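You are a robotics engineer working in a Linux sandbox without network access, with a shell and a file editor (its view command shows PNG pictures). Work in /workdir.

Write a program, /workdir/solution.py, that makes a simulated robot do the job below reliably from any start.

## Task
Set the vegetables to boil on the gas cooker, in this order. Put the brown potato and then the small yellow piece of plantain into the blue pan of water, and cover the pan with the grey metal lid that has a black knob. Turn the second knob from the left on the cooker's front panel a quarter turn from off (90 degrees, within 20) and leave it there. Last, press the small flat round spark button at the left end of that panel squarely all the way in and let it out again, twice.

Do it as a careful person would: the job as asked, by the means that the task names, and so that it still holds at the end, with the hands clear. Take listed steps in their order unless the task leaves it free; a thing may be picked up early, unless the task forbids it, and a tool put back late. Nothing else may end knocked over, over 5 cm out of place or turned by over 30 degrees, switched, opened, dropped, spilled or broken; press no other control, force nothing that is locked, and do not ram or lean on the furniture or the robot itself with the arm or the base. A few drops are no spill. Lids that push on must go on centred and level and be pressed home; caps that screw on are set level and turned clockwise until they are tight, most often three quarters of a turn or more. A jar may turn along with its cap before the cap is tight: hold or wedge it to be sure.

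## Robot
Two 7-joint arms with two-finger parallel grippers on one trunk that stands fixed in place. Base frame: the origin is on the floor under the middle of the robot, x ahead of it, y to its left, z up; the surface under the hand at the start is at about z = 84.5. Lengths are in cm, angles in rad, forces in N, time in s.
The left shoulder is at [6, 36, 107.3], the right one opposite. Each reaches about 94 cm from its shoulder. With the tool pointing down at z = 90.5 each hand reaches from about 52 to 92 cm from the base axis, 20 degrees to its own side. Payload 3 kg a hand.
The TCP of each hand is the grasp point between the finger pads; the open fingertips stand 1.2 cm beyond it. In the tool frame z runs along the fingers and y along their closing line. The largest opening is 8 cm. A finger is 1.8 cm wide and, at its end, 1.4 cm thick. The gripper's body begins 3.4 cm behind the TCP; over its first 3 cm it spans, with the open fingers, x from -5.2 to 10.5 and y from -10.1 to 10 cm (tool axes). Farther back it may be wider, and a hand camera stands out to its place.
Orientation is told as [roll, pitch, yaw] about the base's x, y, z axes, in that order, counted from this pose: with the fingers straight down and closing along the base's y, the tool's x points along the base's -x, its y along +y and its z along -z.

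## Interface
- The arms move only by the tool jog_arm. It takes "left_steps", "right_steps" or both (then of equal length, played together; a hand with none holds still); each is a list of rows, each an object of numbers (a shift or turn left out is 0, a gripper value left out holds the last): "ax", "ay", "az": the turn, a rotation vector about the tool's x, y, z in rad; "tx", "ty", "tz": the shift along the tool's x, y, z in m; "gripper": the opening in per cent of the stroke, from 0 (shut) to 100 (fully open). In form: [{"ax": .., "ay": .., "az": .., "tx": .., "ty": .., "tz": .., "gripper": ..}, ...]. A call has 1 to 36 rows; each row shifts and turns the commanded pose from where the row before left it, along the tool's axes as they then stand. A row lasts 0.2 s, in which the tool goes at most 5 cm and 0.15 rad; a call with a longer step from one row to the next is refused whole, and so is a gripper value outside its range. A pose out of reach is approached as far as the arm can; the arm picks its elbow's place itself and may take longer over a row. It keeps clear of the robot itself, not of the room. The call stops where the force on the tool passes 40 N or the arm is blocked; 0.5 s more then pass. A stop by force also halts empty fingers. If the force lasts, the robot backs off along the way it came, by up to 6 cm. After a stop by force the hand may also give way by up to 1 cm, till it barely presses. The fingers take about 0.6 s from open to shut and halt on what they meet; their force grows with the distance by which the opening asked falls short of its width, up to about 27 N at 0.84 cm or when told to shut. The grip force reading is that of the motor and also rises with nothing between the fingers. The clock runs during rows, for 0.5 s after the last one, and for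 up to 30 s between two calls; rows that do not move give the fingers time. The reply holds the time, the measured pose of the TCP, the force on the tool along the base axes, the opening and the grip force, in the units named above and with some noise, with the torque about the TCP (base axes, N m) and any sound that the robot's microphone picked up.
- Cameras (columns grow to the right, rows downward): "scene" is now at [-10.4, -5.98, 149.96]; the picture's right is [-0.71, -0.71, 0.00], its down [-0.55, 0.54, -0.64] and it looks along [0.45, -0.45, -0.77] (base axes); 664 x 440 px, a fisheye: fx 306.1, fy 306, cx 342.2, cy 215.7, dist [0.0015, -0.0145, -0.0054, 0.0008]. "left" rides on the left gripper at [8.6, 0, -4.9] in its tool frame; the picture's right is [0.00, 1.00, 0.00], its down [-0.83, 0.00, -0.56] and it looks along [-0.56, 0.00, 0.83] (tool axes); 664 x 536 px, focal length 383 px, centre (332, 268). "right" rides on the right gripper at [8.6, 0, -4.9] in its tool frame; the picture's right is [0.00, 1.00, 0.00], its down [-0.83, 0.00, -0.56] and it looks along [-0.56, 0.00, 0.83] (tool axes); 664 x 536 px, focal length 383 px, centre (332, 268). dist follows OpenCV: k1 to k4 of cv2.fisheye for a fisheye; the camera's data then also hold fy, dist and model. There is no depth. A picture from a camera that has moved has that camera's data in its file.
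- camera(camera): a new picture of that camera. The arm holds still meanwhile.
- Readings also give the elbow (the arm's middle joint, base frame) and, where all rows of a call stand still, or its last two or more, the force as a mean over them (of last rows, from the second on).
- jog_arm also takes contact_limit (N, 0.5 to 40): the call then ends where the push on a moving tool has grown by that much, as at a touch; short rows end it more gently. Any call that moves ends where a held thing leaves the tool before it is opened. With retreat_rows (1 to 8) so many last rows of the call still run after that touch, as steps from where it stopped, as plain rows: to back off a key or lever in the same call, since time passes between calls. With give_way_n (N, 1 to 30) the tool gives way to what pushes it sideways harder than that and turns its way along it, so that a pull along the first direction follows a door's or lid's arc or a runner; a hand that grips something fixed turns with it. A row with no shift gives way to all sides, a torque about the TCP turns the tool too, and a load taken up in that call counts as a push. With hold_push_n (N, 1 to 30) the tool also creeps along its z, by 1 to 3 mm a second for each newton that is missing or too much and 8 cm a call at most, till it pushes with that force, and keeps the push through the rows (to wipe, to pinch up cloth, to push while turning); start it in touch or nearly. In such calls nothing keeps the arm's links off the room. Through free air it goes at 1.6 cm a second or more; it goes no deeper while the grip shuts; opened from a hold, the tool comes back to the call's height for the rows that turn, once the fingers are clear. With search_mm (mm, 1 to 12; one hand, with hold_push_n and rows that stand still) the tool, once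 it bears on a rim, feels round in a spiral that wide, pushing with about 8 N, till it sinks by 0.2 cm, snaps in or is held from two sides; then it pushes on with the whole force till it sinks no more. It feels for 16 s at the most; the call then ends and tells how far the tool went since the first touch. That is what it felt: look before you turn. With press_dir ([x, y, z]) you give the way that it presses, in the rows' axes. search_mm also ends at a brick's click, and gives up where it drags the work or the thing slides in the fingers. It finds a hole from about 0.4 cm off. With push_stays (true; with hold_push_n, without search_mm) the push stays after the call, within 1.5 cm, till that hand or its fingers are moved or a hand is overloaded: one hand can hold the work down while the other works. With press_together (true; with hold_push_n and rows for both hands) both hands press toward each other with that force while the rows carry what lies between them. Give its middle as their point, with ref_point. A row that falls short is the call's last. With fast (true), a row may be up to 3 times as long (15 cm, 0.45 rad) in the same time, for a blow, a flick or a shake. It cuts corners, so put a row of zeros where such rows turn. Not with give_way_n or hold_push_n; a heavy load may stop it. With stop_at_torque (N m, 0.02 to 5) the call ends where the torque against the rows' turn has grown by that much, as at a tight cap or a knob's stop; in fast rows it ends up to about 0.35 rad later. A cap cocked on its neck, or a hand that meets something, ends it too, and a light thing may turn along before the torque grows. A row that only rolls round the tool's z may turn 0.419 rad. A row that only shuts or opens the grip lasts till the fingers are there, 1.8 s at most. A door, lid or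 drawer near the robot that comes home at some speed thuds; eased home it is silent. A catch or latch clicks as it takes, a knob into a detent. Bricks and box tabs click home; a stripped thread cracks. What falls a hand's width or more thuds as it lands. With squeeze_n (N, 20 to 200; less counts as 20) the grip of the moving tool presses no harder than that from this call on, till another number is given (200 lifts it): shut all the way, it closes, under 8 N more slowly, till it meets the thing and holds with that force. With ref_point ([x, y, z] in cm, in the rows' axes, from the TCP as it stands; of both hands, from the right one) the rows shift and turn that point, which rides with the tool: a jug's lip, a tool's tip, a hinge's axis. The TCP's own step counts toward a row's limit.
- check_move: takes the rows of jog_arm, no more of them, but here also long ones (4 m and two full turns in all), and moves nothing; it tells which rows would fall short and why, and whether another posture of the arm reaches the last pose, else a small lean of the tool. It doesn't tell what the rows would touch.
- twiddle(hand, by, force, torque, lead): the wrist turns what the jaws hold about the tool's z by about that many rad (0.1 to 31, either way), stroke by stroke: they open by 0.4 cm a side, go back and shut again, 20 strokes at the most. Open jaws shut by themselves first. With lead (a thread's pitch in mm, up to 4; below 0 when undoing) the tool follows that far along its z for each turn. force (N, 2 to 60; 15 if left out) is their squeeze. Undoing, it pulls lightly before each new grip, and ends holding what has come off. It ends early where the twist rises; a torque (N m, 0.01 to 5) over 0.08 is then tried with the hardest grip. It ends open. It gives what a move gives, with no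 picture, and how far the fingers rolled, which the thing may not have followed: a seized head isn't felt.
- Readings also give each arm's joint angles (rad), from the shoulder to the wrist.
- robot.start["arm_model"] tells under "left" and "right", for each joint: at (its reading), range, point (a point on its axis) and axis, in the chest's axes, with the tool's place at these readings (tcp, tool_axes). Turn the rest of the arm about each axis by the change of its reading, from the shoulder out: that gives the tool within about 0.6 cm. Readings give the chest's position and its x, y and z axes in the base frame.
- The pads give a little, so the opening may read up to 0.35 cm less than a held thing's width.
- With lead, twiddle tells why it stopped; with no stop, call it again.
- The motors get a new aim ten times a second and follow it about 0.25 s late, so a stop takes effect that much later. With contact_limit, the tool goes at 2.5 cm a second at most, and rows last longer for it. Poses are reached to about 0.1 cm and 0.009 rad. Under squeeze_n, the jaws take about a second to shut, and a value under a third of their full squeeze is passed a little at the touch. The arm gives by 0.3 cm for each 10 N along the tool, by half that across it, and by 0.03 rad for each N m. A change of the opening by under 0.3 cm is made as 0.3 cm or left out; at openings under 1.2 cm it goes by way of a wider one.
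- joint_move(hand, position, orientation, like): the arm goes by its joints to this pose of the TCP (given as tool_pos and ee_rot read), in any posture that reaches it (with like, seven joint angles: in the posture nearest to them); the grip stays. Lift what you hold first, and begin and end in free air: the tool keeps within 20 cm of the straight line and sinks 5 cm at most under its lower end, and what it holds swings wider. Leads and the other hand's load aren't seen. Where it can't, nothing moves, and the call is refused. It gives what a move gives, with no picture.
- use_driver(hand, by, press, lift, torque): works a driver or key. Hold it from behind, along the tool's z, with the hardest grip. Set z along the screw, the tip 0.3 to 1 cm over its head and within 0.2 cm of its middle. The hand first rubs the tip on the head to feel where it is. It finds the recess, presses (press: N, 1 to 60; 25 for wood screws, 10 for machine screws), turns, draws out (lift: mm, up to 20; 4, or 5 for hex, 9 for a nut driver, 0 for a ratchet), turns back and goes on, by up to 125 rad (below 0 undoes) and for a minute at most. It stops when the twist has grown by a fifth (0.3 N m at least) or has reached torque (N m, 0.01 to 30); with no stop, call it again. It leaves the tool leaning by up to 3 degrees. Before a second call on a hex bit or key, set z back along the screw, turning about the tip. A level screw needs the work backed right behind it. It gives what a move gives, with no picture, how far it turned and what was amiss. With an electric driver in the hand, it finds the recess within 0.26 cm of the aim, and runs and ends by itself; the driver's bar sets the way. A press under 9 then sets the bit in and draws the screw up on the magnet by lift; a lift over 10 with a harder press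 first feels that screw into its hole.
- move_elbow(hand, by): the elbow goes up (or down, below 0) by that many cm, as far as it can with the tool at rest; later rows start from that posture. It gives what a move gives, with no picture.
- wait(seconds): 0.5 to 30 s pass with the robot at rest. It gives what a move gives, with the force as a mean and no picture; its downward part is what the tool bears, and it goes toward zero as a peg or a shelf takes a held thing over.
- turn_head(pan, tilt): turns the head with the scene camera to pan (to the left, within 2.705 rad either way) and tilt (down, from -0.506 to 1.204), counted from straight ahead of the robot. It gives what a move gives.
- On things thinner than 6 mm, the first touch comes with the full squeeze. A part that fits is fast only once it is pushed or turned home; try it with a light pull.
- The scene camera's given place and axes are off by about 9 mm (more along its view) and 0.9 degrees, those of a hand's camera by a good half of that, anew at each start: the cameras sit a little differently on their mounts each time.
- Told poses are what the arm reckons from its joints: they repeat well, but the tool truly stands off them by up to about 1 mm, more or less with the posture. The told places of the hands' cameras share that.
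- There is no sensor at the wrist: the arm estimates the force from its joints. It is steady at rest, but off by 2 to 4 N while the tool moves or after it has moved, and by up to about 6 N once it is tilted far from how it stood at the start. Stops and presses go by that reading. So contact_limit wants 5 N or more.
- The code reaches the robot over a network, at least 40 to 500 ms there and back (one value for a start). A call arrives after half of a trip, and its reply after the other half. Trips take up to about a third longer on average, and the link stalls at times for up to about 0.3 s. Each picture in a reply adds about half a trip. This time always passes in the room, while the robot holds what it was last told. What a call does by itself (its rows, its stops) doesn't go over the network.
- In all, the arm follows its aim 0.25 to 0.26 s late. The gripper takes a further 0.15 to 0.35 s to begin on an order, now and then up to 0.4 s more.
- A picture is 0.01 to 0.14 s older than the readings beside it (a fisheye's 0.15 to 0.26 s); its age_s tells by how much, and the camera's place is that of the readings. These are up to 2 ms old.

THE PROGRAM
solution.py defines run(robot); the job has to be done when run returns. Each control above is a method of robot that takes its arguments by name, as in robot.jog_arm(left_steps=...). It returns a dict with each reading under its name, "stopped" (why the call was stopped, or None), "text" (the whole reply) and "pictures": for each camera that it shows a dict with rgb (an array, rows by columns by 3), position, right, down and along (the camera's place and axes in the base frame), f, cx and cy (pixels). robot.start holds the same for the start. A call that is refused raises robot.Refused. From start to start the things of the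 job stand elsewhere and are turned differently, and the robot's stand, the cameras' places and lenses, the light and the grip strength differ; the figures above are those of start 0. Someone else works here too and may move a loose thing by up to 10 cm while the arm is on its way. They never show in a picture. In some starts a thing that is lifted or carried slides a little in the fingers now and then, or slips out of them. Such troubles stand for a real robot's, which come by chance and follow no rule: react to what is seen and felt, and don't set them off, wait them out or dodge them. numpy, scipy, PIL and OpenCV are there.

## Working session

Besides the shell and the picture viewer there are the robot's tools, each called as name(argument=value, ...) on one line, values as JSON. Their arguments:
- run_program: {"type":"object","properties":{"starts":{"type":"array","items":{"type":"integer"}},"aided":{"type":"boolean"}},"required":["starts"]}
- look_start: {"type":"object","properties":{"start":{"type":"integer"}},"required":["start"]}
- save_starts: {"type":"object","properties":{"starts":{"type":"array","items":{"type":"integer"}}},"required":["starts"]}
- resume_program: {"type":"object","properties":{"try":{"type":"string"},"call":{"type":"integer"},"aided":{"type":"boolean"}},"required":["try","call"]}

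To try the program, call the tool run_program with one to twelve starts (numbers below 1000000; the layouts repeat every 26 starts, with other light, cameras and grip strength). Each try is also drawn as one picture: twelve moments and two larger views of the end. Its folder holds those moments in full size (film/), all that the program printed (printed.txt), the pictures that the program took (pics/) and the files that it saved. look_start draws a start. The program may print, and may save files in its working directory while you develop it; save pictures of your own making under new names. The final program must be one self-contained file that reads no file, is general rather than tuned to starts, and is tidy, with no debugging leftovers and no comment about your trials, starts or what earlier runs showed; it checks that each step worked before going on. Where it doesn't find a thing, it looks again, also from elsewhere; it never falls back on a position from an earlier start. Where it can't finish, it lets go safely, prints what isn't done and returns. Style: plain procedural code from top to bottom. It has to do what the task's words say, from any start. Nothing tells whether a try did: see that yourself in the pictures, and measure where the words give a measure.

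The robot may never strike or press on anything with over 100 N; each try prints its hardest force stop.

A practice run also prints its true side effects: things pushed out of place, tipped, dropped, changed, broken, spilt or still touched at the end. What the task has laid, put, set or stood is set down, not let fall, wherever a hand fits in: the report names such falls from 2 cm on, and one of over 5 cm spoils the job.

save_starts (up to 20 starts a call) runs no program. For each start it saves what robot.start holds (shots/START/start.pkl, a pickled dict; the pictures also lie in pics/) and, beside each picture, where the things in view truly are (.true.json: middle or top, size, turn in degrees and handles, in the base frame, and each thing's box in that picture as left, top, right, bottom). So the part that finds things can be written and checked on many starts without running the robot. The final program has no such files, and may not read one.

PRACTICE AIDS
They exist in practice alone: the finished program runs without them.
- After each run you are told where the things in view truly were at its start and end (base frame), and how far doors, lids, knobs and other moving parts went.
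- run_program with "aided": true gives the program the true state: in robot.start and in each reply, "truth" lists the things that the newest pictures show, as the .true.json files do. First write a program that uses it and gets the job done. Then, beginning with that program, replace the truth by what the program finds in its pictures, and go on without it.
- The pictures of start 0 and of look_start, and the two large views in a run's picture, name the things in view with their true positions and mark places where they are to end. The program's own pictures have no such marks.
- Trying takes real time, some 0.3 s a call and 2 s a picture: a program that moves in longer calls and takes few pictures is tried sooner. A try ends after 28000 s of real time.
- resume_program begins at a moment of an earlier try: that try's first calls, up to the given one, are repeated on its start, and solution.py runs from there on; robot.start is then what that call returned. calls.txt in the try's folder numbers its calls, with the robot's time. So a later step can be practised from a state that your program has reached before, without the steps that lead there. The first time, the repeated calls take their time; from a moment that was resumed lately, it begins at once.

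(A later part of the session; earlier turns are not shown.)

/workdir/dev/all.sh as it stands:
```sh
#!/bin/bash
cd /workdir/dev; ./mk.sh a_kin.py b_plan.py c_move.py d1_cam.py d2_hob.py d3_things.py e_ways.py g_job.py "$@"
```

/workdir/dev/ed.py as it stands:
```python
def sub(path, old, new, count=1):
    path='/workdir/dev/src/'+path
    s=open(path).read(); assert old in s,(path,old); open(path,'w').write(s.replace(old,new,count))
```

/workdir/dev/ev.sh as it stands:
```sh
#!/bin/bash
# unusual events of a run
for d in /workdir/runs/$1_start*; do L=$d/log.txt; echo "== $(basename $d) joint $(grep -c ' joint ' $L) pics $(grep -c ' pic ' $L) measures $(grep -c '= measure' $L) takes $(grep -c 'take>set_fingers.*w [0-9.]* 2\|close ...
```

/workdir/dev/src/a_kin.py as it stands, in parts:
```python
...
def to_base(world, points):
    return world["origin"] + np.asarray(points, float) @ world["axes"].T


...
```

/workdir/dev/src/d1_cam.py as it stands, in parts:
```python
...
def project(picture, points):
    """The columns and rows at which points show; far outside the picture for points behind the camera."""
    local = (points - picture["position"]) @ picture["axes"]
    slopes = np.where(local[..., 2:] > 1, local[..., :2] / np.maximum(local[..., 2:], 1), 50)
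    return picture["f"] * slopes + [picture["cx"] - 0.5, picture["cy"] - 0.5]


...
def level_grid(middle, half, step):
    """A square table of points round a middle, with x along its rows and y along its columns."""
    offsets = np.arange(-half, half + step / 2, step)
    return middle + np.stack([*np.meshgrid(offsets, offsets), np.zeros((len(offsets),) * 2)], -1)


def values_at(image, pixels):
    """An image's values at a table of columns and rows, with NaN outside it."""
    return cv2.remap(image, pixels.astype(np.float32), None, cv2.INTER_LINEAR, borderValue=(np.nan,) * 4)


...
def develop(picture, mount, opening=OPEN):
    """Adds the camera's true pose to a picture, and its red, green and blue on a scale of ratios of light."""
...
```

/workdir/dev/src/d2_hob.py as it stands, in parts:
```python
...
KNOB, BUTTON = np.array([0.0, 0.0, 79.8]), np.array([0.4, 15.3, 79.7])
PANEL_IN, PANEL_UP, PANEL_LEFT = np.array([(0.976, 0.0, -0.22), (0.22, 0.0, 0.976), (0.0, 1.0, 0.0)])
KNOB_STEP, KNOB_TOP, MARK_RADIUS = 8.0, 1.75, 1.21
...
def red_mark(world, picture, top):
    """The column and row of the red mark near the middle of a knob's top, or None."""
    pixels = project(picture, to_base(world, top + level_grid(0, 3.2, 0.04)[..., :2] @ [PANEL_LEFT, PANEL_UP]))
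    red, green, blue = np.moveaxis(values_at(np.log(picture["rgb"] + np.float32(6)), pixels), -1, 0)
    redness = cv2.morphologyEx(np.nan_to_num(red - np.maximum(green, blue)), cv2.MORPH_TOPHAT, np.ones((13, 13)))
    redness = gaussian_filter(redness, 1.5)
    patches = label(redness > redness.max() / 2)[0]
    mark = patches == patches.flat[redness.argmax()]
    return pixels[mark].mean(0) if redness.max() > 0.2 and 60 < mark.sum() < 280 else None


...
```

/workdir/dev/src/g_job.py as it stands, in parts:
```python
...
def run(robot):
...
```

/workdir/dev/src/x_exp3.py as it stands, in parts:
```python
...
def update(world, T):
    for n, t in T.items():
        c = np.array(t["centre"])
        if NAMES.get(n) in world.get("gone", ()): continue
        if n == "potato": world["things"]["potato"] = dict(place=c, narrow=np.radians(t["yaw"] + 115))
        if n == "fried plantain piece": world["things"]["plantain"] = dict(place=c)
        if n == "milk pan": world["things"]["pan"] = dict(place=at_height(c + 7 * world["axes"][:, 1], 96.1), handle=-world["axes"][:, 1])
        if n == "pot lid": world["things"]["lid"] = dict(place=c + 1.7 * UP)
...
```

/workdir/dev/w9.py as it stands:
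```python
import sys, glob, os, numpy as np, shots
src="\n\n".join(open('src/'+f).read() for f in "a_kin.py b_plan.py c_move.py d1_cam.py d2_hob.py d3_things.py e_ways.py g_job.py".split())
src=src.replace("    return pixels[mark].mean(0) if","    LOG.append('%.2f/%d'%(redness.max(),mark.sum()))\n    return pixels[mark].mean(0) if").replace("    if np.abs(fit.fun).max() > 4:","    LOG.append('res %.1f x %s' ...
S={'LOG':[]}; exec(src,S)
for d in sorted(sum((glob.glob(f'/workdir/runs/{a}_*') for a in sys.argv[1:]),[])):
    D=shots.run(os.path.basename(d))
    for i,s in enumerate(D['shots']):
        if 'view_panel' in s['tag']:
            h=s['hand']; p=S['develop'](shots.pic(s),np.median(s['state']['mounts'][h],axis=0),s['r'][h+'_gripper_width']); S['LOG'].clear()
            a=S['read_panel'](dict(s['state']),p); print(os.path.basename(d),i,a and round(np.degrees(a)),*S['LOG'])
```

View /workdir/view/a.png

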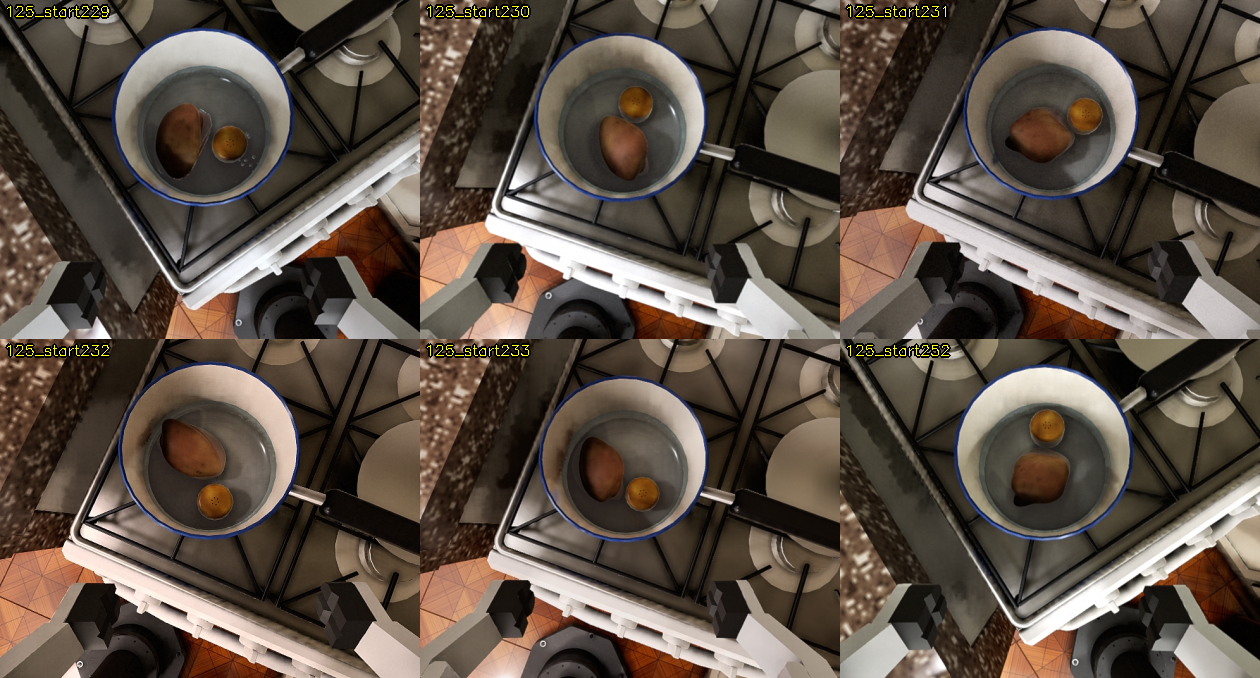

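```bash
cd /workdir/dev; python - <<'E'
import sys, glob, os, numpy as np, shots, cv2
src="\n\n".join(open('src/'+f).read() for f in "a_kin.py b_plan.py c_move.py d1_cam.py d2_hob.py d3_things.py e_ways.py g_job.py".split())
S={}; exec(src,S); globals().update(S)
D=shots.run('125_start230'); s=D['shots'][40]; h=s['hand']; w=dict(s['state'])
p=develop(shots.pic(s),np.median(w['mounts'][h],axis=0),8.0)
tops = KNOB - KNOB_TOP * PANEL_IN + KNOB_STEP * np.outer((1, -1, 0), PANEL_LEFT)
row=[];row2=[]
for top in tops:
    pixels = project(p, to_base(w, top + level_grid(0, 3.2, 0.04)[..., :2] @ [PANEL_LEFT, PANEL_UP]))
    red, green, blue = np.moveaxis(values_at(np.log(p["rgb"] + np.float32(6)), pixels), -1, 0)
    redness = cv2.morphologyEx(np.nan_to_num(red - np.maximum(green, blue)), cv2.MORPH_TOPHAT, np.ones((13, 13)))
    redness = gaussian_filter(redness, 1.5)
    row.append(np.nan_to_num(values_at(p['rgb'].astype(np.float32),pixels))[::-1,::-1,::-1]); row2.append(np.dstack([redness*500]*3)[::-1,::-1])
cv2.imwrite('/workdir/view/a.png',cv2.resize(np.vstack([np.hstack(row),np.hstack(row2)]).clip(0,255).astype(np.uint8),None,fx=2,fy=2))
E
```

```text
(no output)
```

View /workdir/view/a.png

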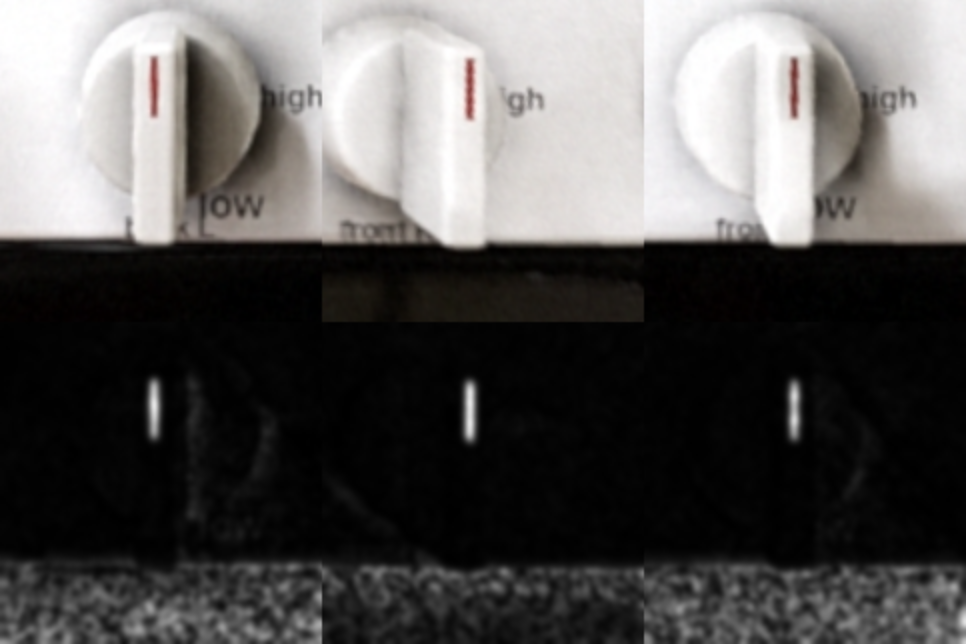

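```bash
cd /workdir/dev; python - <<'E'
from ed import sub
sub('d2_hob.py','np.float32(6)','np.float32(40)')
sub('d2_hob.py','redness.max() > 0.2 and','redness.max() > 0.13 and')
E
python w9.py 124 125 029 076 028 | cut -c1-100
```

```text
028_start0 32 -1 0.68/119 0.80/123 0.74/136 res 0.2 x [-0.05  0.09  0.04  0.01 -0.01]
028_start0 33 91 0.68/112 0.80/115 0.76/124 res 0.3 x [ 0.07 -0.02  0.07  0.    1.59]
028_start19 34 0 0.56/127 0.64/132 0.61/137 res 0.3 x [-0.13  0.11  0.01 -0.   -0.01]
028_start19 35 90 0.54/135 0.65/113 0.60/116 res 0.2 x [0.04 0.   0.05 0.   1.57]
028_start2 32 1 0.37/126 0.42/132 0.39/137 res 0.4 x [ 0.06  0.28  0.09 -0.01  0.01]
028_start2 33 91 0.40/116 0.43/134 0.37/134 res 0.5 x [-0.03 -0.02  0.13  0.    1.58]
028_start27 41 1 0.56/118 0.50/139 0.53/123 res 0.5 x [-0.16 -0.3  -0.11 -0.01  0.02]
028_start27 42 90 0.55/114 0.49/123 0.43/123 res 0.8 x [-0.05  0.01 -0.12  0.    1.58]
029_start11 34 -1 0.61/120 0.65/134 0.60/131 res 0.2 x [-0.04  0.2   0.06  0.   -0.02]
029_start11 35 90 0.61/120 0.65/135 0.51/113 res 0.4 x [ 0.03  0.08 -0.09  0.01  1.57]
029_start12 34 1 0.63/136 0.67/119 0.67/126 res 0.4 x [ 0.11  0.2   0.1  -0.01  0.01]
029_start12 35 91 0.67/114 0.71/128 0.55/140 res 0.4 x [-0.04 -0.03  0.1   0.    1.59]
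029_start16 40 0 0.52/116 0.56/111 0.56/112 res 1.1 x [ 0.34  0.26 -0.27  0.   -0.  ]
029_start16 41 91 0.57/116 0.59/130 0.53/136 res 1.0 x [ 0.    0.01 -0.26  0.    1.59]
029_start26 34 0 0.73/118 0.83/126 0.76/114 res 0.3 x [ 0.16  0.48  0.08 -0.   -0.01]
029_start26 35 24 0.72/141 0.76/140 0.79/131 res 0.2 x [-0.01 -0.    0.06 -0.    0.42]
029_start26 36 89 0.76/113 0.79/141 0.72/138 res 0.3 x [-0.05 -0.03  0.07 -0.    1.55]
029_start36 33 0 0.55/127 0.61/131 0.59/116 res 0.3 x [-0.02  0.24  0.07 -0.    0.  ]
029_start36 34 91 0.56/114 0.62/135 0.47/125 res 0.9 x [ 0.07 -0.    0.05 -0.    1.59]
029_start4 33 0 0.35/129 0.41/133 0.34/126 res 0.7 x [ 0.64  0.26  0.16 -0.01  0.01]
029_start4 34 90 0.38/123 0.44/136 0.40/115 res 0.8 x [-0.05 -0.05  0.21  0.    1.57]
029_start9 39 -1 0.42/113 0.44/128 0.45/115 res 0.5 x [ 0.16 -0.1   0.13 -0.   -0.02]
029_start9 40 90 0.44/115 0.47/127 0.40/124 res 1.2 x [0.22 0.1  0.15 0.   1.57]
076_start3 32 1 0.65/129 0.69/132 0.65/122 res 0.6 x [ 0.31  0.14  0.15 -0.01  0.01]
076_start3 33 91 0.68/114 0.72/128 0.60/137 res 0.7 x [-0.01 -0.02  0.17  0.    1.58]
076_start5 33 1 0.47/111 0.42/115 0.49/134 res 0.3 x [ 0.16  0.08 -0.07  0.    0.01]
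076_start5 34 91 0.48/128 0.45/114 0.52/124 res 0.6 x [-0.05 -0.04 -0.16  0.    1.59]
076_start6 32 0 0.39/115 0.39/127 0.36/124 res 0.3 x [ 0.08  0.13  0.07 -0.    0.01]
076_start6 33 91 0.33/118 0.39/125 0.36/118 res 0.8 x [ 0.04 -0.03  0.07 -0.    1.59]
076_start7 32 0 0.68/122 0.72/114 0.68/134 res 0.3 x [-0.22  0.12  0.05 -0.    0.01]
076_start7 33 91 0.65/119 0.71/140 0.67/118 res 0.3 x [-0.05 -0.01  0.07  0.    1.58]
076_start8 32 0 0.49/117 0.59/118 0.52/123 res 0.2 x [ 0.06 -0.13  0.06 -0.   -0.  ]
076_start8 33 91 0.56/113 0.60/134 0.46/128 res 0.8 x [ 0.    0.    0.05 -0.    1.59]
124_start221 58 0 0.68/128 0.61/143 0.68/121 res 0.5 x [-0.15 -0.17 -0.13 -0.    0.01]
124_start221 59 92 0.74/122 0.60/140 0.57/136 res 0.5 x [ 0.04 -0.01 -0.11 -0.    1.6 ]
124_start222 43 2 0.62/122 0.61/123 0.64/139 res 0.3 x [-0.76  0.25  0.06 -0.01  0.04]
124_start222 44 91 0.58/119 0.60/119 0.50/120 res 0.9 x [ 0.03  0.01  0.04 -0.    1.59]
124_start223 32 1 0.46/113 0.51/133 0.45/119 res 0.3 x [-0.04  0.01  0.08 -0.    0.02]
124_start223 33 92 0.49/107 0.52/132 0.40/138 res 0.7 x [ 0.04 -0.02  0.12 -0.    1.61]
124_start225 32 2 0.42/132 0.50/136 0.45/132 res 0.5 x [-0.63  0.11  0.08 -0.01  0.03]
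124_start225 33 92 0.42/129 0.47/116 0.37/134 res 0.6 x [0.   0.01 0.09 0.   1.6 ]
124_start228 34 -2 0.31/135 0.40/132 0.36/129 res 0.8 x [-0.1   0.02  0.19  0.   -0.03]
124_start228 35 90 0.32/126 0.40/132 0.29/136 res 0.7 x [0.01 0.03 0.17 0.   1.57]
125_start229 32 1 0.53/117 0.55/124 0.51/130 res 1.0 x [-0.19 -0.07  0.26 -0.    0.01]
125_start229 33 89 0.52/111 0.54/116 0.47/122 res 1.1 x [0.02 0.04 0.28 0.   1.56]
125_start230 40 0 0.35/110 0.35/141 0.32/115 res 0.6 x [ 0.22  0.15  0.14 -0.01  0.01]
125_start230 41 1 0.35/134 0.36/128 0.38/117 res 0.5 x [ 0.24  0.19  0.12 -0.01  0.01]
125_start230 42 91 0.36/119 0.36/139 0.33/160 res 0.6 x [-0.01 -0.03  0.15  0.    1.59]
125_start231 33 -2 0.69/113 0.78/138 0.72/135 res 0.4 x [ 0.02 -0.18 -0.09 -0.   -0.03]
125_start231 34 91 0.75/112 0.79/134 0.53/142 res 0.2 x [ 0.   -0.05 -0.03  0.    1.58]
125_start232 32 2 0.66/113 0.74/133 0.67/137 res 0.4 x [ 0.4   0.09  0.1  -0.01  0.03]
125_start232 33 90 0.68/136 0.73/137 0.60/133 res 0.4 x [-0.03 -0.01  0.1   0.    1.56]
125_start233 32 1 0.51/119 0.59/114 0.52/121 res 0.4 x [-0.03 -0.    0.09 -0.01  0.02]
125_start233 33 92 0.47/134 0.55/123 0.46/140 res 0.4 x [ 0.02 -0.04  0.09 -0.    1.6 ]
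125_start252 33 2 0.54/111 0.53/115 0.52/105 res 0.2 x [ 0.38  0.14  0.04 -0.01  0.03]
125_start252 34 90 0.56/117 0.57/124 0.39/139 res 0.8 x [-0.01  0.02  0.01  0.    1.57]
```

```bash
cd /workdir/dev; ./all.sh z_debug.py; df -h /workdir | tail -1; du -sh /workdir/runs /workdir/runs/125_start229
```

```text
/dev/vda        252G  5.0G   77G   7% /
3.2G	/workdir/runs
```

run_program(starts=[234,235,237,238,243,244,246,247,250,253])

```text
start 234: the program ran to its end; ended at 307 s after 181 calls; force stops 1, the hardest at 40 N; side effects: none; picture: runs/126_start234/film.png
truly, at the start (base frame, cm): potato middle [84.1, -40.8, 91.2], turned 142.0 degrees; milk pan middle [44.3, -57.6, 91.9], turned -135.0 degrees; fried plantain piece middle [63.0, -17.7, 89.9], turned -49.0 degrees; pot lid middle [37.8, -74.6, 89.9], turned -135.0 degrees; front left ring knob middle [31.7, -44.0, 79.8], turned to 0.0 degrees (shut 0.0, open 150.0); spark button middle [43.1, -33.7, 79.6], slid to -0.0 (shut 0.0, open 0.3); corner cupboard left door middle [46.4, -53.5, 169.7], turned to 143.0 degrees (shut 0.0, open 146.0); burner cap middle [32.5, -69.3, 86.3], turned -135.0 degrees
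truly, at the end (base frame, cm): milk pan middle [44.2, -57.6, 91.9], turned -135.0 degrees; pot lid middle [49.0, -52.8, 98.4], turned -135.0 degrees; front left ring knob middle [31.7, -44.0, 79.8], turned to 87.9 degrees (shut 0.0, open 150.0); spark button middle [43.1, -33.7, 79.6], slid to -0.0 (shut 0.0, open 0.3); oven knob middle [14.3, -61.3, 79.8], turned to 0.0 degrees (shut 0.0, open 190.0); back right ring knob middle [20.4, -55.3, 79.8], turned to 0.0 degrees (shut 0.0, open 150.0); burner cap middle [32.5, -69.3, 86.3], turned -135.0 degrees; front right ring knob middle [26.0, -49.6, 79.8], turned to 0.0 degrees (shut 0.0, open 150.0)
truly, parts that move: front left ring knob turns from 0 (shut) to 150 (open) degrees: 0 at the start, 0 to 87.9 on the way, 87.9 at the end; spark button slides from 0 (shut) to 3 (open) mm: -0 at the start, -0 to 3 on the way, -0 at the end; corner cupboard left door turns from 0 (shut) to 146 (open) degrees: 143 at the start, 143 to 143 on the way, 143 at the end; front right ring knob turns from 0 (shut) to 150 (open) degrees: 0 at the start, 0 to 0 on the way, 0 at the end; back left ring knob turns from 0 (shut) to 150 (open) degrees: 0 at the start, 0 to 0 on the way, 0 at the end; back right ring knob turns from 0 (shut) to 150 (open) degrees: 0 at the start, 0 to 0 on the way, 0 at the end; oven knob turns from 0 (shut) to 190 (open) degrees: 0 at the start, 0 to 0 on the way, 0 at the end; hot tap turns from 0 (shut) to 120 (open) degrees: 0 at the start, 0 to 0 on the way, 0 at the end
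All steps are done.

start 235: the program ran to its end; ended at 298 s after 182 calls; force stops 0; side effects: none; picture: runs/126_start235/film.png
truly, at the start (base frame, cm): potato middle [75.8, -67.0, 91.2], turned 143.0 degrees; milk pan middle [40.7, -82.3, 91.9], turned -135.0 degrees; fried plantain piece middle [69.7, -61.5, 89.9], turned 71.0 degrees; pot lid middle [34.3, -99.3, 89.9], turned -135.0 degrees; front left ring knob middle [28.1, -68.7, 79.8], turned to 0.0 degrees (shut 0.0, open 150.0); spark button middle [39.5, -58.5, 79.6], slid to -0.0 (shut 0.0, open 0.3)
truly, at the end (base frame, cm): milk pan middle [40.8, -82.4, 91.9], turned -135.0 degrees; pot lid middle [45.7, -77.3, 98.4], turned -135.0 degrees
truly, parts that move: front left ring knob turns from 0 (shut) to 150 (open) degrees: 0 at the start, 0 to 89.7 on the way, 89.7 at the end; spark button slides from 0 (shut) to 3 (open) mm: -0 at the start, -0 to 3 on the way, -0 at the end; back left ring knob turns from 0 (shut) to 150 (open) degrees: 0 at the start, 0 to 0 on the way, 0 at the end; front right ring knob turns from 0 (shut) to 150 (open) degrees: 0 at the start, 0 to 0 on the way, 0 at the end; back right ring knob turns from 0 (shut) to 150 (open) degrees: 0 at the start, 0 to 0 on the way, 0 at the end; oven knob turns from 0 (shut) to 190 (open) degrees: 0 at the start, 0 to 0 on the way, 0 at the end; oven door turns from 0 (shut) to 88 (open) degrees: -0 at the start, -0 to -0 on the way, -0 at the end
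All steps are done.

start 237: the program ran to its end; ended at 430 s after 224 calls; force stops 1, the hardest at 40 N; side effects: none; picture: runs/126_start237/film.png
truly, at the start (base frame, cm): potato middle [91.8, 27.3, 91.2], turned -35.0 degrees; milk pan middle [72.0, -14.4, 91.9], turned -90.0 degrees; fried plantain piece middle [62.9, 20.9, 89.9], turned -66.0 degrees; pot lid middle [79.5, -31.0, 89.9], turned -90.0 degrees; front left ring knob middle [53.5, -13.7, 79.8], turned to 0.0 degrees (shut 0.0, open 150.0); spark button middle [54.3, 1.6, 79.6], slid to -0.0 (shut 0.0, open 0.3); burner cap middle [72.0, -31.0, 86.3], turned -90.0 degrees; pan support middle [83.5, -31.0, 86.1], turned -90.0 degrees
truly, at the end (base frame, cm): milk pan middle [72.0, -14.4, 91.9], turned -90.0 degrees; pot lid middle [71.9, -7.4, 98.4], turned -90.0 degrees; front left ring knob middle [53.5, -13.7, 79.8], turned to 90.1 degrees (shut 0.0, open 150.0); spark button middle [54.3, 1.6, 79.6], slid to -0.0 (shut 0.0, open 0.3)
truly, parts that move: front left ring knob turns from 0 (shut) to 150 (open) degrees: 0 at the start, 0 to 90.1 on the way, 90.1 at the end; spark button slides from 0 (shut) to 3 (open) mm: -0 at the start, -0 to 3 on the way, -0 at the end; oven knob turns from 0 (shut) to 190 (open) degrees: 0 at the start, 0 to 0 on the way, 0 at the end; back left ring knob turns from 0 (shut) to 150 (open) degrees: 0 at the start, 0 to 0 on the way, 0 at the end; back right ring knob turns from 0 (shut) to 150 (open) degrees: 0 at the start, 0 to 0 on the way, 0 at the end; front right ring knob turns from 0 (shut) to 150 (open) degrees: 0 at the start, 0 to 0 on the way, 0 at the end; hot tap turns from 0 (shut) to 120 (open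) degrees: 0 at the start, 0 to 0 on the way, 0 at the end; oven door turns from 0 (shut) to 88 (open) degrees: -0 at the start, -0 to -0 on the way, -0 at the end
All steps are done.

start 238: the program ran to its end; ended at 366 s after 209 calls; force stops 0; side effects: none; picture: runs/126_start238/film.png
truly, at the start (base frame, cm): potato middle [88.2, 18.0, 91.0], turned 127.0 degrees; milk pan middle [72.0, -24.4, 91.9], turned -90.0 degrees; fried plantain piece middle [67.0, 14.1, 89.9], turned -70.0 degrees; pot lid middle [79.5, -41.0, 89.9], turned -90.0 degrees; front left ring knob middle [53.5, -23.7, 79.8], turned to 0.0 degrees (shut 0.0, open 150.0); spark button middle [54.3, -8.4, 79.6], slid to -0.0 (shut 0.0, open 0.3); burner cap middle [72.0, -41.0, 86.3], turned -90.0 degrees; back right ring knob middle [53.5, -39.7, 79.8], turned to 0.0 degrees (shut 0.0, open 150.0); front right ring knob middle [53.5, -31.7, 79.8], turned to 0.0 degrees (shut 0.0, open 150.0); glass cupboard right door middle [61.1, 48.5, 160.0], turned to 84.0 degrees (shut 0.0, open 120.0)
truly, at the end (base frame, cm): milk pan middle [72.0, -24.4, 91.9], turned -90.0 degrees; pot lid middle [71.9, -17.3, 98.4], turned -90.0 degrees; front left ring knob middle [53.5, -23.7, 79.8], turned to 90.0 degrees (shut 0.0, open 150.0); spark button middle [54.3, -8.4, 79.6], slid to -0.0 (shut 0.0, open 0.3)
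truly, parts that move: front left ring knob turns from 0 (shut) to 150 (open) degrees: 0 at the start, 0 to 90 on the way, 90 at the end; spark button slides from 0 (shut) to 3 (open) mm: -0 at the start, -0 to 3 on the way, -0 at the end; back right ring knob turns from 0 (shut) to 150 (open) degrees: 0 at the start, 0 to 0 on the way, 0 at the end; front right ring knob turns from 0 (shut) to 150 (open) degrees: 0 at the start, 0 to 0 on the way, 0 at the end; glass cupboard right door turns from 0 (shut) to 120 (open) degrees: 84 at the start, 84 to 84 on the way, 84 at the end; oven knob turns from 0 (shut) to 190 (open) degrees: 0 at the start, 0 to 0 on the way, 0 at the end; back left ring knob turns from 0 (shut) to 150 (open) degrees: 0 at the start, 0 to 0 on the way, 0 at the end; hot tap turns from 0 (shut) to 120 (open) degrees: 0 at the start, 0 to 0 on the way, 0 at the end
All steps are done.

start 243: the program ran to its end; ended at 315 s after 189 calls; force stops 1, the hardest at 40 N; side effects: none; picture: runs/126_start243/film.png
truly, at the start (base frame, cm): potato middle [89.4, 19.6, 91.2], turned 153.0 degrees; milk pan middle [77.0, -19.4, 91.9], turned -90.0 degrees; fried plantain piece middle [72.3, 20.5, 89.9], turned -72.0 degrees; pot lid middle [84.5, -36.0, 89.9], turned -90.0 degrees; front left ring knob middle [58.5, -18.7, 79.8], turned to 0.0 degrees (shut 0.0, open 150.0); spark button middle [59.3, -3.4, 79.6], slid to -0.0 (shut 0.0, open 0.3)
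truly, at the end (base frame, cm): milk pan middle [77.0, -19.1, 91.9], turned -91.0 degrees; pot lid middle [77.3, -11.9, 98.4], turned -90.0 degrees; front left ring knob middle [58.5, -18.7, 79.8], turned to 90.1 degrees (shut 0.0, open 150.0); spark button middle [59.3, -3.4, 79.6], slid to -0.0 (shut 0.0, open 0.3)
truly, parts that move: front left ring knob turns from 0 (shut) to 150 (open) degrees: 0 at the start, 0 to 90.1 on the way, 90.1 at the end; spark button slides from 0 (shut) to 3 (open) mm: -0 at the start, -0 to 3 on the way, -0 at the end; oven knob turns from 0 (shut) to 190 (open) degrees: 0 at the start, 0 to 0 on the way, 0 at the end; back right ring knob turns from 0 (shut) to 150 (open) degrees: 0 at the start, 0 to 0 on the way, 0 at the end; back left ring knob turns from 0 (shut) to 150 (open) degrees: 0 at the start, 0 to 0 on the way, 0 at the end; front right ring knob turns from 0 (shut) to 150 (open) degrees: 0 at the start, 0 to 0 on the way, 0 at the end; hot tap turns from 0 (shut) to 120 (open) degrees: 0 at the start, 0 to 0 on the way, 0 at the end; tap spout turns from -50 (shut) to 50 (open) degrees: -42 at the start, -42 to -42 on the way, -42 at the end
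All steps are done.

start 244: the program ran to its end; ended at 321 s after 181 calls; force stops 0; side effects: none; picture: runs/126_start244/film.png
truly, at the start (base frame, cm): potato middle [61.5, -20.0, 91.2], turned 50.0 degrees; milk pan middle [47.8, -54.0, 91.9], turned -135.0 degrees; fried plantain piece middle [82.7, -39.9, 89.9], turned -54.0 degrees; pot lid middle [41.4, -71.1, 89.9], turned -135.0 degrees; front left ring knob middle [35.2, -40.4, 79.8], turned to 0.0 degrees (shut 0.0, open 150.0); spark button middle [46.6, -30.2, 79.6], slid to -0.0 (shut 0.0, open 0.3); back left ring knob middle [40.9, -34.8, 79.8], turned to 0.0 degrees (shut 0.0, open 150.0); front right ring knob middle [29.5, -46.1, 79.8], turned to 0.0 degrees (shut 0.0, open 150.0); burner cap middle [36.1, -65.8, 86.3], turned -135.0 degrees; pan support middle [60.9, -57.2, 86.1], turned -135.0 degrees
truly, at the end (base frame, cm): milk pan middle [47.9, -54.0, 91.9], turned -135.0 degrees; pot lid middle [52.6, -49.1, 98.4], turned -135.0 degrees; front left ring knob middle [35.2, -40.4, 79.8], turned to 89.6 degrees (shut 0.0, open 150.0); spark button middle [46.6, -30.2, 79.6], slid to -0.0 (shut 0.0, open 0.3); oven knob middle [17.9, -57.7, 79.8], turned to 0.0 degrees (shut 0.0, open 190.0); back right ring knob middle [23.9, -51.7, 79.8], turned to 0.0 degrees (shut 0.0, open 150.0); burner cap middle [36.1, -65.8, 86.3], turned -135.0 degrees; front right ring knob middle [29.5, -46.1, 79.8], turned to 0.0 degrees (shut 0.0, open 150.0); pan support middle [44.2, -73.9, 86.1], turned -135.0 degrees
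truly, parts that move: front left ring knob turns from 0 (shut) to 150 (open) degrees: 0 at the start, 0 to 89.6 on the way, 89.6 at the end; spark button slides from 0 (shut) to 3 (open) mm: -0 at the start, -0 to 3 on the way, -0 at the end; back left ring knob turns from 0 (shut) to 150 (open) degrees: 0 at the start, 0 to 0 on the way, 0 at the end; front right ring knob turns from 0 (shut) to 150 (open) degrees: 0 at the start, 0 to 0 on the way, 0 at the end; back right ring knob turns from 0 (shut) to 150 (open) degrees: 0 at the start, 0 to 0 on the way, 0 at the end; oven door turns from 0 (shut) to 88 (open) degrees: -0 at the start, -0 to -0 on the way, -0 at the end; oven knob turns from 0 (shut) to 190 (open) degrees: 0 at the start, 0 to 0 on the way, 0 at the end
All steps are done.

start 246: the program ran to its end; ended at 309 s after 192 calls; force stops 0; side effects: none; picture: runs/126_start246/film.png
truly, at the start (base frame, cm): potato middle [56.8, 17.8, 91.2], turned 0.0 degrees; milk pan middle [72.0, -24.4, 91.9], turned -90.0 degrees; fried plantain piece middle [90.3, 17.0, 89.9], turned 174.0 degrees; pot lid middle [79.5, -41.0, 89.9], turned -90.0 degrees; front left ring knob middle [53.5, -23.7, 79.8], turned to 0.0 degrees (shut 0.0, open 150.0); spark button middle [54.3, -8.4, 79.6], slid to -0.0 (shut 0.0, open 0.3)
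truly, at the end (base frame, cm): milk pan middle [72.0, -24.5, 91.9], turned -90.0 degrees; pot lid middle [72.1, -17.1, 98.4], turned -90.0 degrees; front left ring knob middle [53.5, -23.7, 79.8], turned to 89.6 degrees (shut 0.0, open 150.0); spark button middle [54.3, -8.4, 79.6], slid to -0.0 (shut 0.0, open 0.3)
truly, parts that move: front left ring knob turns from 0 (shut) to 150 (open) degrees: 0 at the start, 0 to 89.6 on the way, 89.6 at the end; spark button slides from 0 (shut) to 3 (open) mm: -0 at the start, -0 to 3 on the way, -0 at the end; back right ring knob turns from 0 (shut) to 150 (open) degrees: 0 at the start, 0 to 0 on the way, 0 at the end; front right ring knob turns from 0 (shut) to 150 (open) degrees: 0 at the start, 0 to 0 on the way, 0 at the end; oven knob turns from 0 (shut) to 190 (open) degrees: 0 at the start, 0 to 0 on the way, 0 at the end; back left ring knob turns from 0 (shut) to 150 (open) degrees: 0 at the start, 0 to 0 on the way, 0 at the end; oven door turns from 0 (shut) to 88 (open) degrees: -0 at the start, -0 to -0 on the way, -0 at the end; hot tap turns from 0 (shut) to 120 (open) degrees: 0 at the start, 0 to 0 on the way, 0 at the end
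All steps are done.

start 247: the program ran to its end; ended at 377 s after 222 calls; force stops 0; side effects: none; picture: runs/126_start247/film.png
truly, at the start (base frame, cm): potato middle [96.0, -11.4, 91.2], turned 5.0 degrees; milk pan middle [77.0, -49.4, 91.9], turned -90.0 degrees; fried plantain piece middle [71.1, -18.8, 89.9], turned -82.0 degrees; pot lid middle [84.5, -66.0, 89.9], turned -90.0 degrees; front left ring knob middle [58.5, -48.7, 79.8], turned to 0.0 degrees (shut 0.0, open 150.0); spark button middle [59.3, -33.4, 79.6], slid to -0.0 (shut 0.0, open 0.3); back left ring knob middle [58.5, -40.7, 79.8], turned to 0.0 degrees (shut 0.0, open 150.0); front right ring knob middle [58.5, -56.7, 79.8], turned to 0.0 degrees (shut 0.0, open 150.0); back right ring knob middle [58.5, -64.7, 79.8], turned to 0.0 degrees (shut 0.0, open 150.0)
truly, at the end (base frame, cm): milk pan middle [77.1, -49.4, 91.9], turned -90.0 degrees; pot lid middle [77.2, -42.5, 98.4], turned -90.0 degrees; front left ring knob middle [58.5, -48.7, 79.8], turned to 90.0 degrees (shut 0.0, open 150.0)
truly, parts that move: front left ring knob turns from 0 (shut) to 150 (open) degrees: 0 at the start, 0 to 90 on the way, 90 at the end; spark button slides from 0 (shut) to 3 (open) mm: -0 at the start, -0 to 3 on the way, -0 at the end; back left ring knob turns from 0 (shut) to 150 (open) degrees: 0 at the start, 0 to 0 on the way, 0 at the end; front right ring knob turns from 0 (shut) to 150 (open) degrees: 0 at the start, 0 to 0 on the way, 0 at the end; back right ring knob turns from 0 (shut) to 150 (open) degrees: 0 at the start, 0 to 0 on the way, 0 at the end; oven knob turns from 0 (shut) to 190 (open) degrees: 0 at the start, 0 to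 0 on the way, 0 at the end; hot tap turns from 0 (shut) to 120 (open) degrees: 0 at the start, 0 to 0 on the way, 0 at the end; oven door turns from 0 (shut) to 88 (open) degrees: -0 at the start, -0 to -0 on the way, -0 at the end
All steps are done.

start 250: the program ran to its end; ended at 490 s after 290 calls; force stops 0; side effects: none; picture: runs/126_start250/film.png
truly, at the start (base frame, cm): potato middle [95.9, 27.9, 91.2], turned -65.0 degrees; milk pan middle [82.0, -14.4, 91.9], turned -90.0 degrees; fried plantain piece middle [74.7, 24.4, 89.9], turned 6.0 degrees; pot lid middle [89.5, -31.0, 89.9], turned -90.0 degrees; front left ring knob middle [63.5, -13.7, 79.8], turned to 0.0 degrees (shut 0.0, open 150.0); spark button middle [64.3, 1.6, 79.6], slid to -0.0 (shut 0.0, open 0.3); front right ring knob middle [63.5, -21.7, 79.8], turned to 0.0 degrees (shut 0.0, open 150.0); back right ring knob middle [63.5, -29.7, 79.8], turned to 0.0 degrees (shut 0.0, open 150.0); burner cap middle [82.0, -31.0, 86.3], turned -90.0 degrees; back left ring knob middle [63.5, -5.7, 79.8], turned to 0.0 degrees (shut 0.0, open 150.0); oven knob middle [63.5, -38.2, 79.8], turned to 0.0 degrees (shut 0.0, open 190.0)
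truly, at the end (base frame, cm): potato middle [83.3, -6.3, 90.5], turned -64.0 degrees; milk pan middle [81.7, -14.0, 91.9], turned -90.0 degrees; fried plantain piece middle [74.3, 23.7, 89.9], turned 5.0 degrees; front left ring knob middle [63.5, -13.7, 79.8], turned to 0.0 degrees (shut 0.0, open 150.0)
truly, parts that move: front left ring knob turns from 0 (shut) to 150 (open) degrees: 0 at the start, 0 to 0 on the way, 0 at the end; spark button slides from 0 (shut) to 3 (open) mm: -0 at the start, -0 to -0 on the way, -0 at the end; front right ring knob turns from 0 (shut) to 150 (open) degrees: 0 at the start, 0 to 0 on the way, 0 at the end; back right ring knob turns from 0 (shut) to 150 (open) degrees: 0 at the start, 0 to 0 on the way, 0 at the end; back left ring knob turns from 0 (shut) to 150 (open) degrees: 0 at the start, 0 to 0 on the way, 0 at the end; oven knob turns from 0 (shut) to 190 (open) degrees: 0 at the start, 0 to 0 on the way, 0 at the end; hot tap turns from 0 (shut) to 120 (open) degrees: 0 at the start, 0 to 0 on the way, 0 at the end
Stopped: the plantain could not be put into the pan. Not done: plantain into the pan, lid on the pan, knob a quarter turn, spark button twice.

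start 253: the program ran to its end; ended at 317 s after 174 calls; force stops 0; side effects: none; picture: runs/126_start253/film.png
truly, at the start (base frame, cm): potato middle [90.8, -42.2, 91.2], turned -41.0 degrees; milk pan middle [47.8, -61.1, 91.9], turned -135.0 degrees; fried plantain piece middle [67.5, -38.5, 89.9], turned 79.0 degrees; pot lid middle [41.4, -78.1, 89.9], turned -135.0 degrees; front left ring knob middle [35.2, -47.5, 79.8], turned to 0.0 degrees (shut 0.0, open 150.0); spark button middle [46.6, -37.3, 79.6], slid to -0.0 (shut 0.0, open 0.3); back left ring knob middle [40.9, -41.8, 79.8], turned to 0.0 degrees (shut 0.0, open 150.0); burner cap middle [36.1, -72.8, 86.3], turned -135.0 degrees; front right ring knob middle [29.5, -53.1, 79.8], turned to 0.0 degrees (shut 0.0, open 150.0); pan support middle [60.9, -64.3, 86.1], turned -135.0 degrees; pan support middle [44.2, -81.0, 86.1], turned -135.0 degrees
truly, at the end (base frame, cm): milk pan middle [47.8, -61.1, 91.9], turned -135.0 degrees; front left ring knob middle [35.2, -47.5, 79.8], turned to 89.9 degrees (shut 0.0, open 150.0); spark button middle [46.6, -37.3, 79.6], slid to -0.0 (shut 0.0, open 0.3); oven knob middle [17.9, -64.8, 79.8], turned to 0.0 degrees (shut 0.0, open 190.0)
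truly, parts that move: front left ring knob turns from 0 (shut) to 150 (open) degrees: 0 at the start, 0 to 89.9 on the way, 89.9 at the end; spark button slides from 0 (shut) to 3 (open) mm: -0 at the start, -0 to 3 on the way, -0 at the end; back left ring knob turns from 0 (shut) to 150 (open) degrees: 0 at the start, 0 to 0 on the way, 0 at the end; front right ring knob turns from 0 (shut) to 150 (open) degrees: 0 at the start, 0 to 0 on the way, 0 at the end; back right ring knob turns from 0 (shut) to 150 (open) degrees: 0 at the start, 0 to 0 on the way, 0 at the end; oven knob turns from 0 (shut) to 190 (open) degrees: 0 at the start, 0 to 0 on the way, 0 at the end; hot tap turns from 0 (shut) to 120 (open) degrees: 0 at the start, 0 to 0 on the way, 0 at the end; oven door turns from 0 (shut) to 88 (open) degrees: -0 at the start, -0 to -0 on the way, -0 at the end
All steps are done.
```

```bash
cd /workdir/dev; ./ev.sh 126 190 30
```

```text
== 126_start234 joint 53 pics 35 measures 4 takes 1 All steps are done.
165 t282 jog_a l press_once [-0.6, 15.3, 79.9] w 0.93 1.7 F [-1.9, 2.9, 1.1] STOP row 2 (left hand): the force on the tool passed its limit at 40 N (the readings are from after the 
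== 126_start235 joint 55 pics 38 measures 4 takes 1 All steps are done.
11 pic 2 right survey>survey>search>snap
12 t29 jog_a r survey>search>reach>jog [11.4, -17.8, 107.4] w 8.0 0.0 F [3.2, 0.3, 0.4] 
13 pic 3 right survey>survey>search>snap
== 126_start237 joint 86 pics 41 measures 4 takes 1 All steps are done.
12 pic 0 left survey>survey>search>snap
   = sight potato -> None cpu 0.0
43 t89 jog_a l locate>search>reach>jog [8.0, 33.5, 107.4] w 8.0 0.1 F [-0.8, 1.3, -0.5] 
44 pic 6 left put_in_pan>locate>search>snap
   = sight potato -> None cpu 0.0
51 t103 jog_a l locate>search>reach>jog [27.3, 37.6, 107.4] w 8.0 0.0 F [-0.7, 2.4, -0.4] 
52 pic 9 left put_in_pan>locate>search>snap
207 t401 jog_a l press_once [-0.5, 15.4, 79.9] w 0.57 3.3 F [-2.6, 3.6, -2.6] STOP row 2 (left hand): the force on the tool passed its limit at 40 N (the readings are from after the 
== 126_start238 joint 79 pics 39 measures 4 takes 1 All steps are done.
9 pic 0 right survey>survey>search>snap
   = sight potato -> None cpu 0.0
22 t44 jog_a r locate>search>reach>jog [8.3, 33.0, 107.4] w 8.0 0.0 F [-0.2, 0.8, 0.7] 
23 pic 5 right put_in_pan>locate>search>snap
   = sight potato -> None cpu 0.0
38 pic 7 left put_in_pan>locate>search>snap
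== 126_start243 joint 65 pics 37 measures 4 takes 1 All steps are done.
11 pic 0 left survey>survey>search>snap
   = sight potato -> None cpu 0.1
30 t55 jog_a r locate>search>reach>jog [8.3, 32.9, 107.4] w 8.0 0.0 F [1.6, -3.1, -3.0] 
31 pic 5 right put_in_pan>locate>search>snap
59 t107 jog_a l lower_into_pan>jog [17.5, 8.0, 94.4] w 5.65 38.1 F [0.7, -2.5, -1.2] STOP row 15 (left hand): the force on the tool changed by as much as was asked; the commanded pose now l
181 t302 jog_a l press_once [-0.7, 15.4, 80.0] w 0.0 30.7 F [-0.9, 0.4, 0.9] STOP row 2 (left hand): the force on the tool passed its limit at 40 N (the readings are from after the 
== 126_start244 joint 46 pics 39 measures 4 takes 1 All steps are done.
4 t16 jog_a r survey>search>reach>jog [16.3, -2.6, 107.4] w 8.01 0.1 F [-1.0, 0.9, 0.8] 
5 pic 0 right survey>survey>search>snap
   = sight lid -> None cpu 0.0
92 t159 jog_a r locate>search>reach>jog [16.4, -2.6, 107.3] w 8.01 0.1 F [-1.3, 0.3, 0.7] 
93 pic 26 right cover_pan>locate>search>snap
   = sight lid -> None cpu 0.0
97 t175 jog_a r locate>search>reach>jog [16.2, -20.8, 107.3] w 8.01 0.1 F [-1.2, 1.3, 0.8] 
98 pic 28 right cover_pan>locate>search>snap
== 126_start246 joint 73 pics 34 measures 4 takes 3 All steps are done.
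== 126_start247 joint 35 pics 61 measures 9 takes 1 All steps are done.
7 pic 0 right survey>survey>search>snap
8 t21 jog_a r survey>search>reach>jog [13.2, 2.7, 107.4] w 8.01 0.2 F [-0.7, 1.4, 1.2] 
9 pic 1 right survey>survey>search>snap
10 t24 jog_a r survey>search>reach>jog [11.6, -14.1, 107.3] w 8.01 0.0 F [0.0, 1.4, 1.5] 
11 pic 2 right survey>survey>search>snap
   = sight potato -> None cpu 0.0
31 t55 jog_a r locate>search>reach>jog [7.6, 34.4, 107.5] w 8.01 0.1 F [-0.6, 2.5, 0.3] 
32 pic 9 right put_in_pan>locate>search>snap
   = sight potato -> None cpu 0.0
39 t65 jog_a r locate>search>reach>jog [27.8, 39.1, 107.4] w 8.01 0.0 F [0.6, -0.7, -0.7] 
40 pic 12 right put_in_pan>locate>search>snap
   = reach -> None cpu 0.5
   = reach -> None cpu 0.5
   = reach -> None cpu 0.5
   = reach -> None cpu 0.5
92 t144 jog_a r lower_into_pan>jog [18.7, 4.4, 93.5] w 5.35 36.4 F [1.2, 0.1, 1.5] STOP row 17 (right hand): the force on the tool changed by as much as was asked; the commanded pose now 
   = still_there right plantain -> False cpu 0.1
== 126_start250 joint 39 pics 77 measures 12 takes 10 Stopped: the plantain could not be put into the pan. Not done: plantain into the
   = plantain_in_hand right -> False cpu 0.0
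   = plantain_in_hand right -> False cpu 0.0
   = plantain_in_hand right -> False cpu 0.0
   = plantain_in_hand right -> False cpu 0.0
   = plantain_in_hand right -> False cpu 0.0
   = plantain_in_hand right -> False cpu 0.0
   = plantain_in_hand right -> False cpu 0.0
   = plantain_in_hand right -> False cpu 0.0
   = plantain_in_hand right -> False cpu 0.0
   = plantain_in_hand right -> False cpu 0.0
== 126_start253 joint 50 pics 34 measures 4 takes 1 All steps are done.
```

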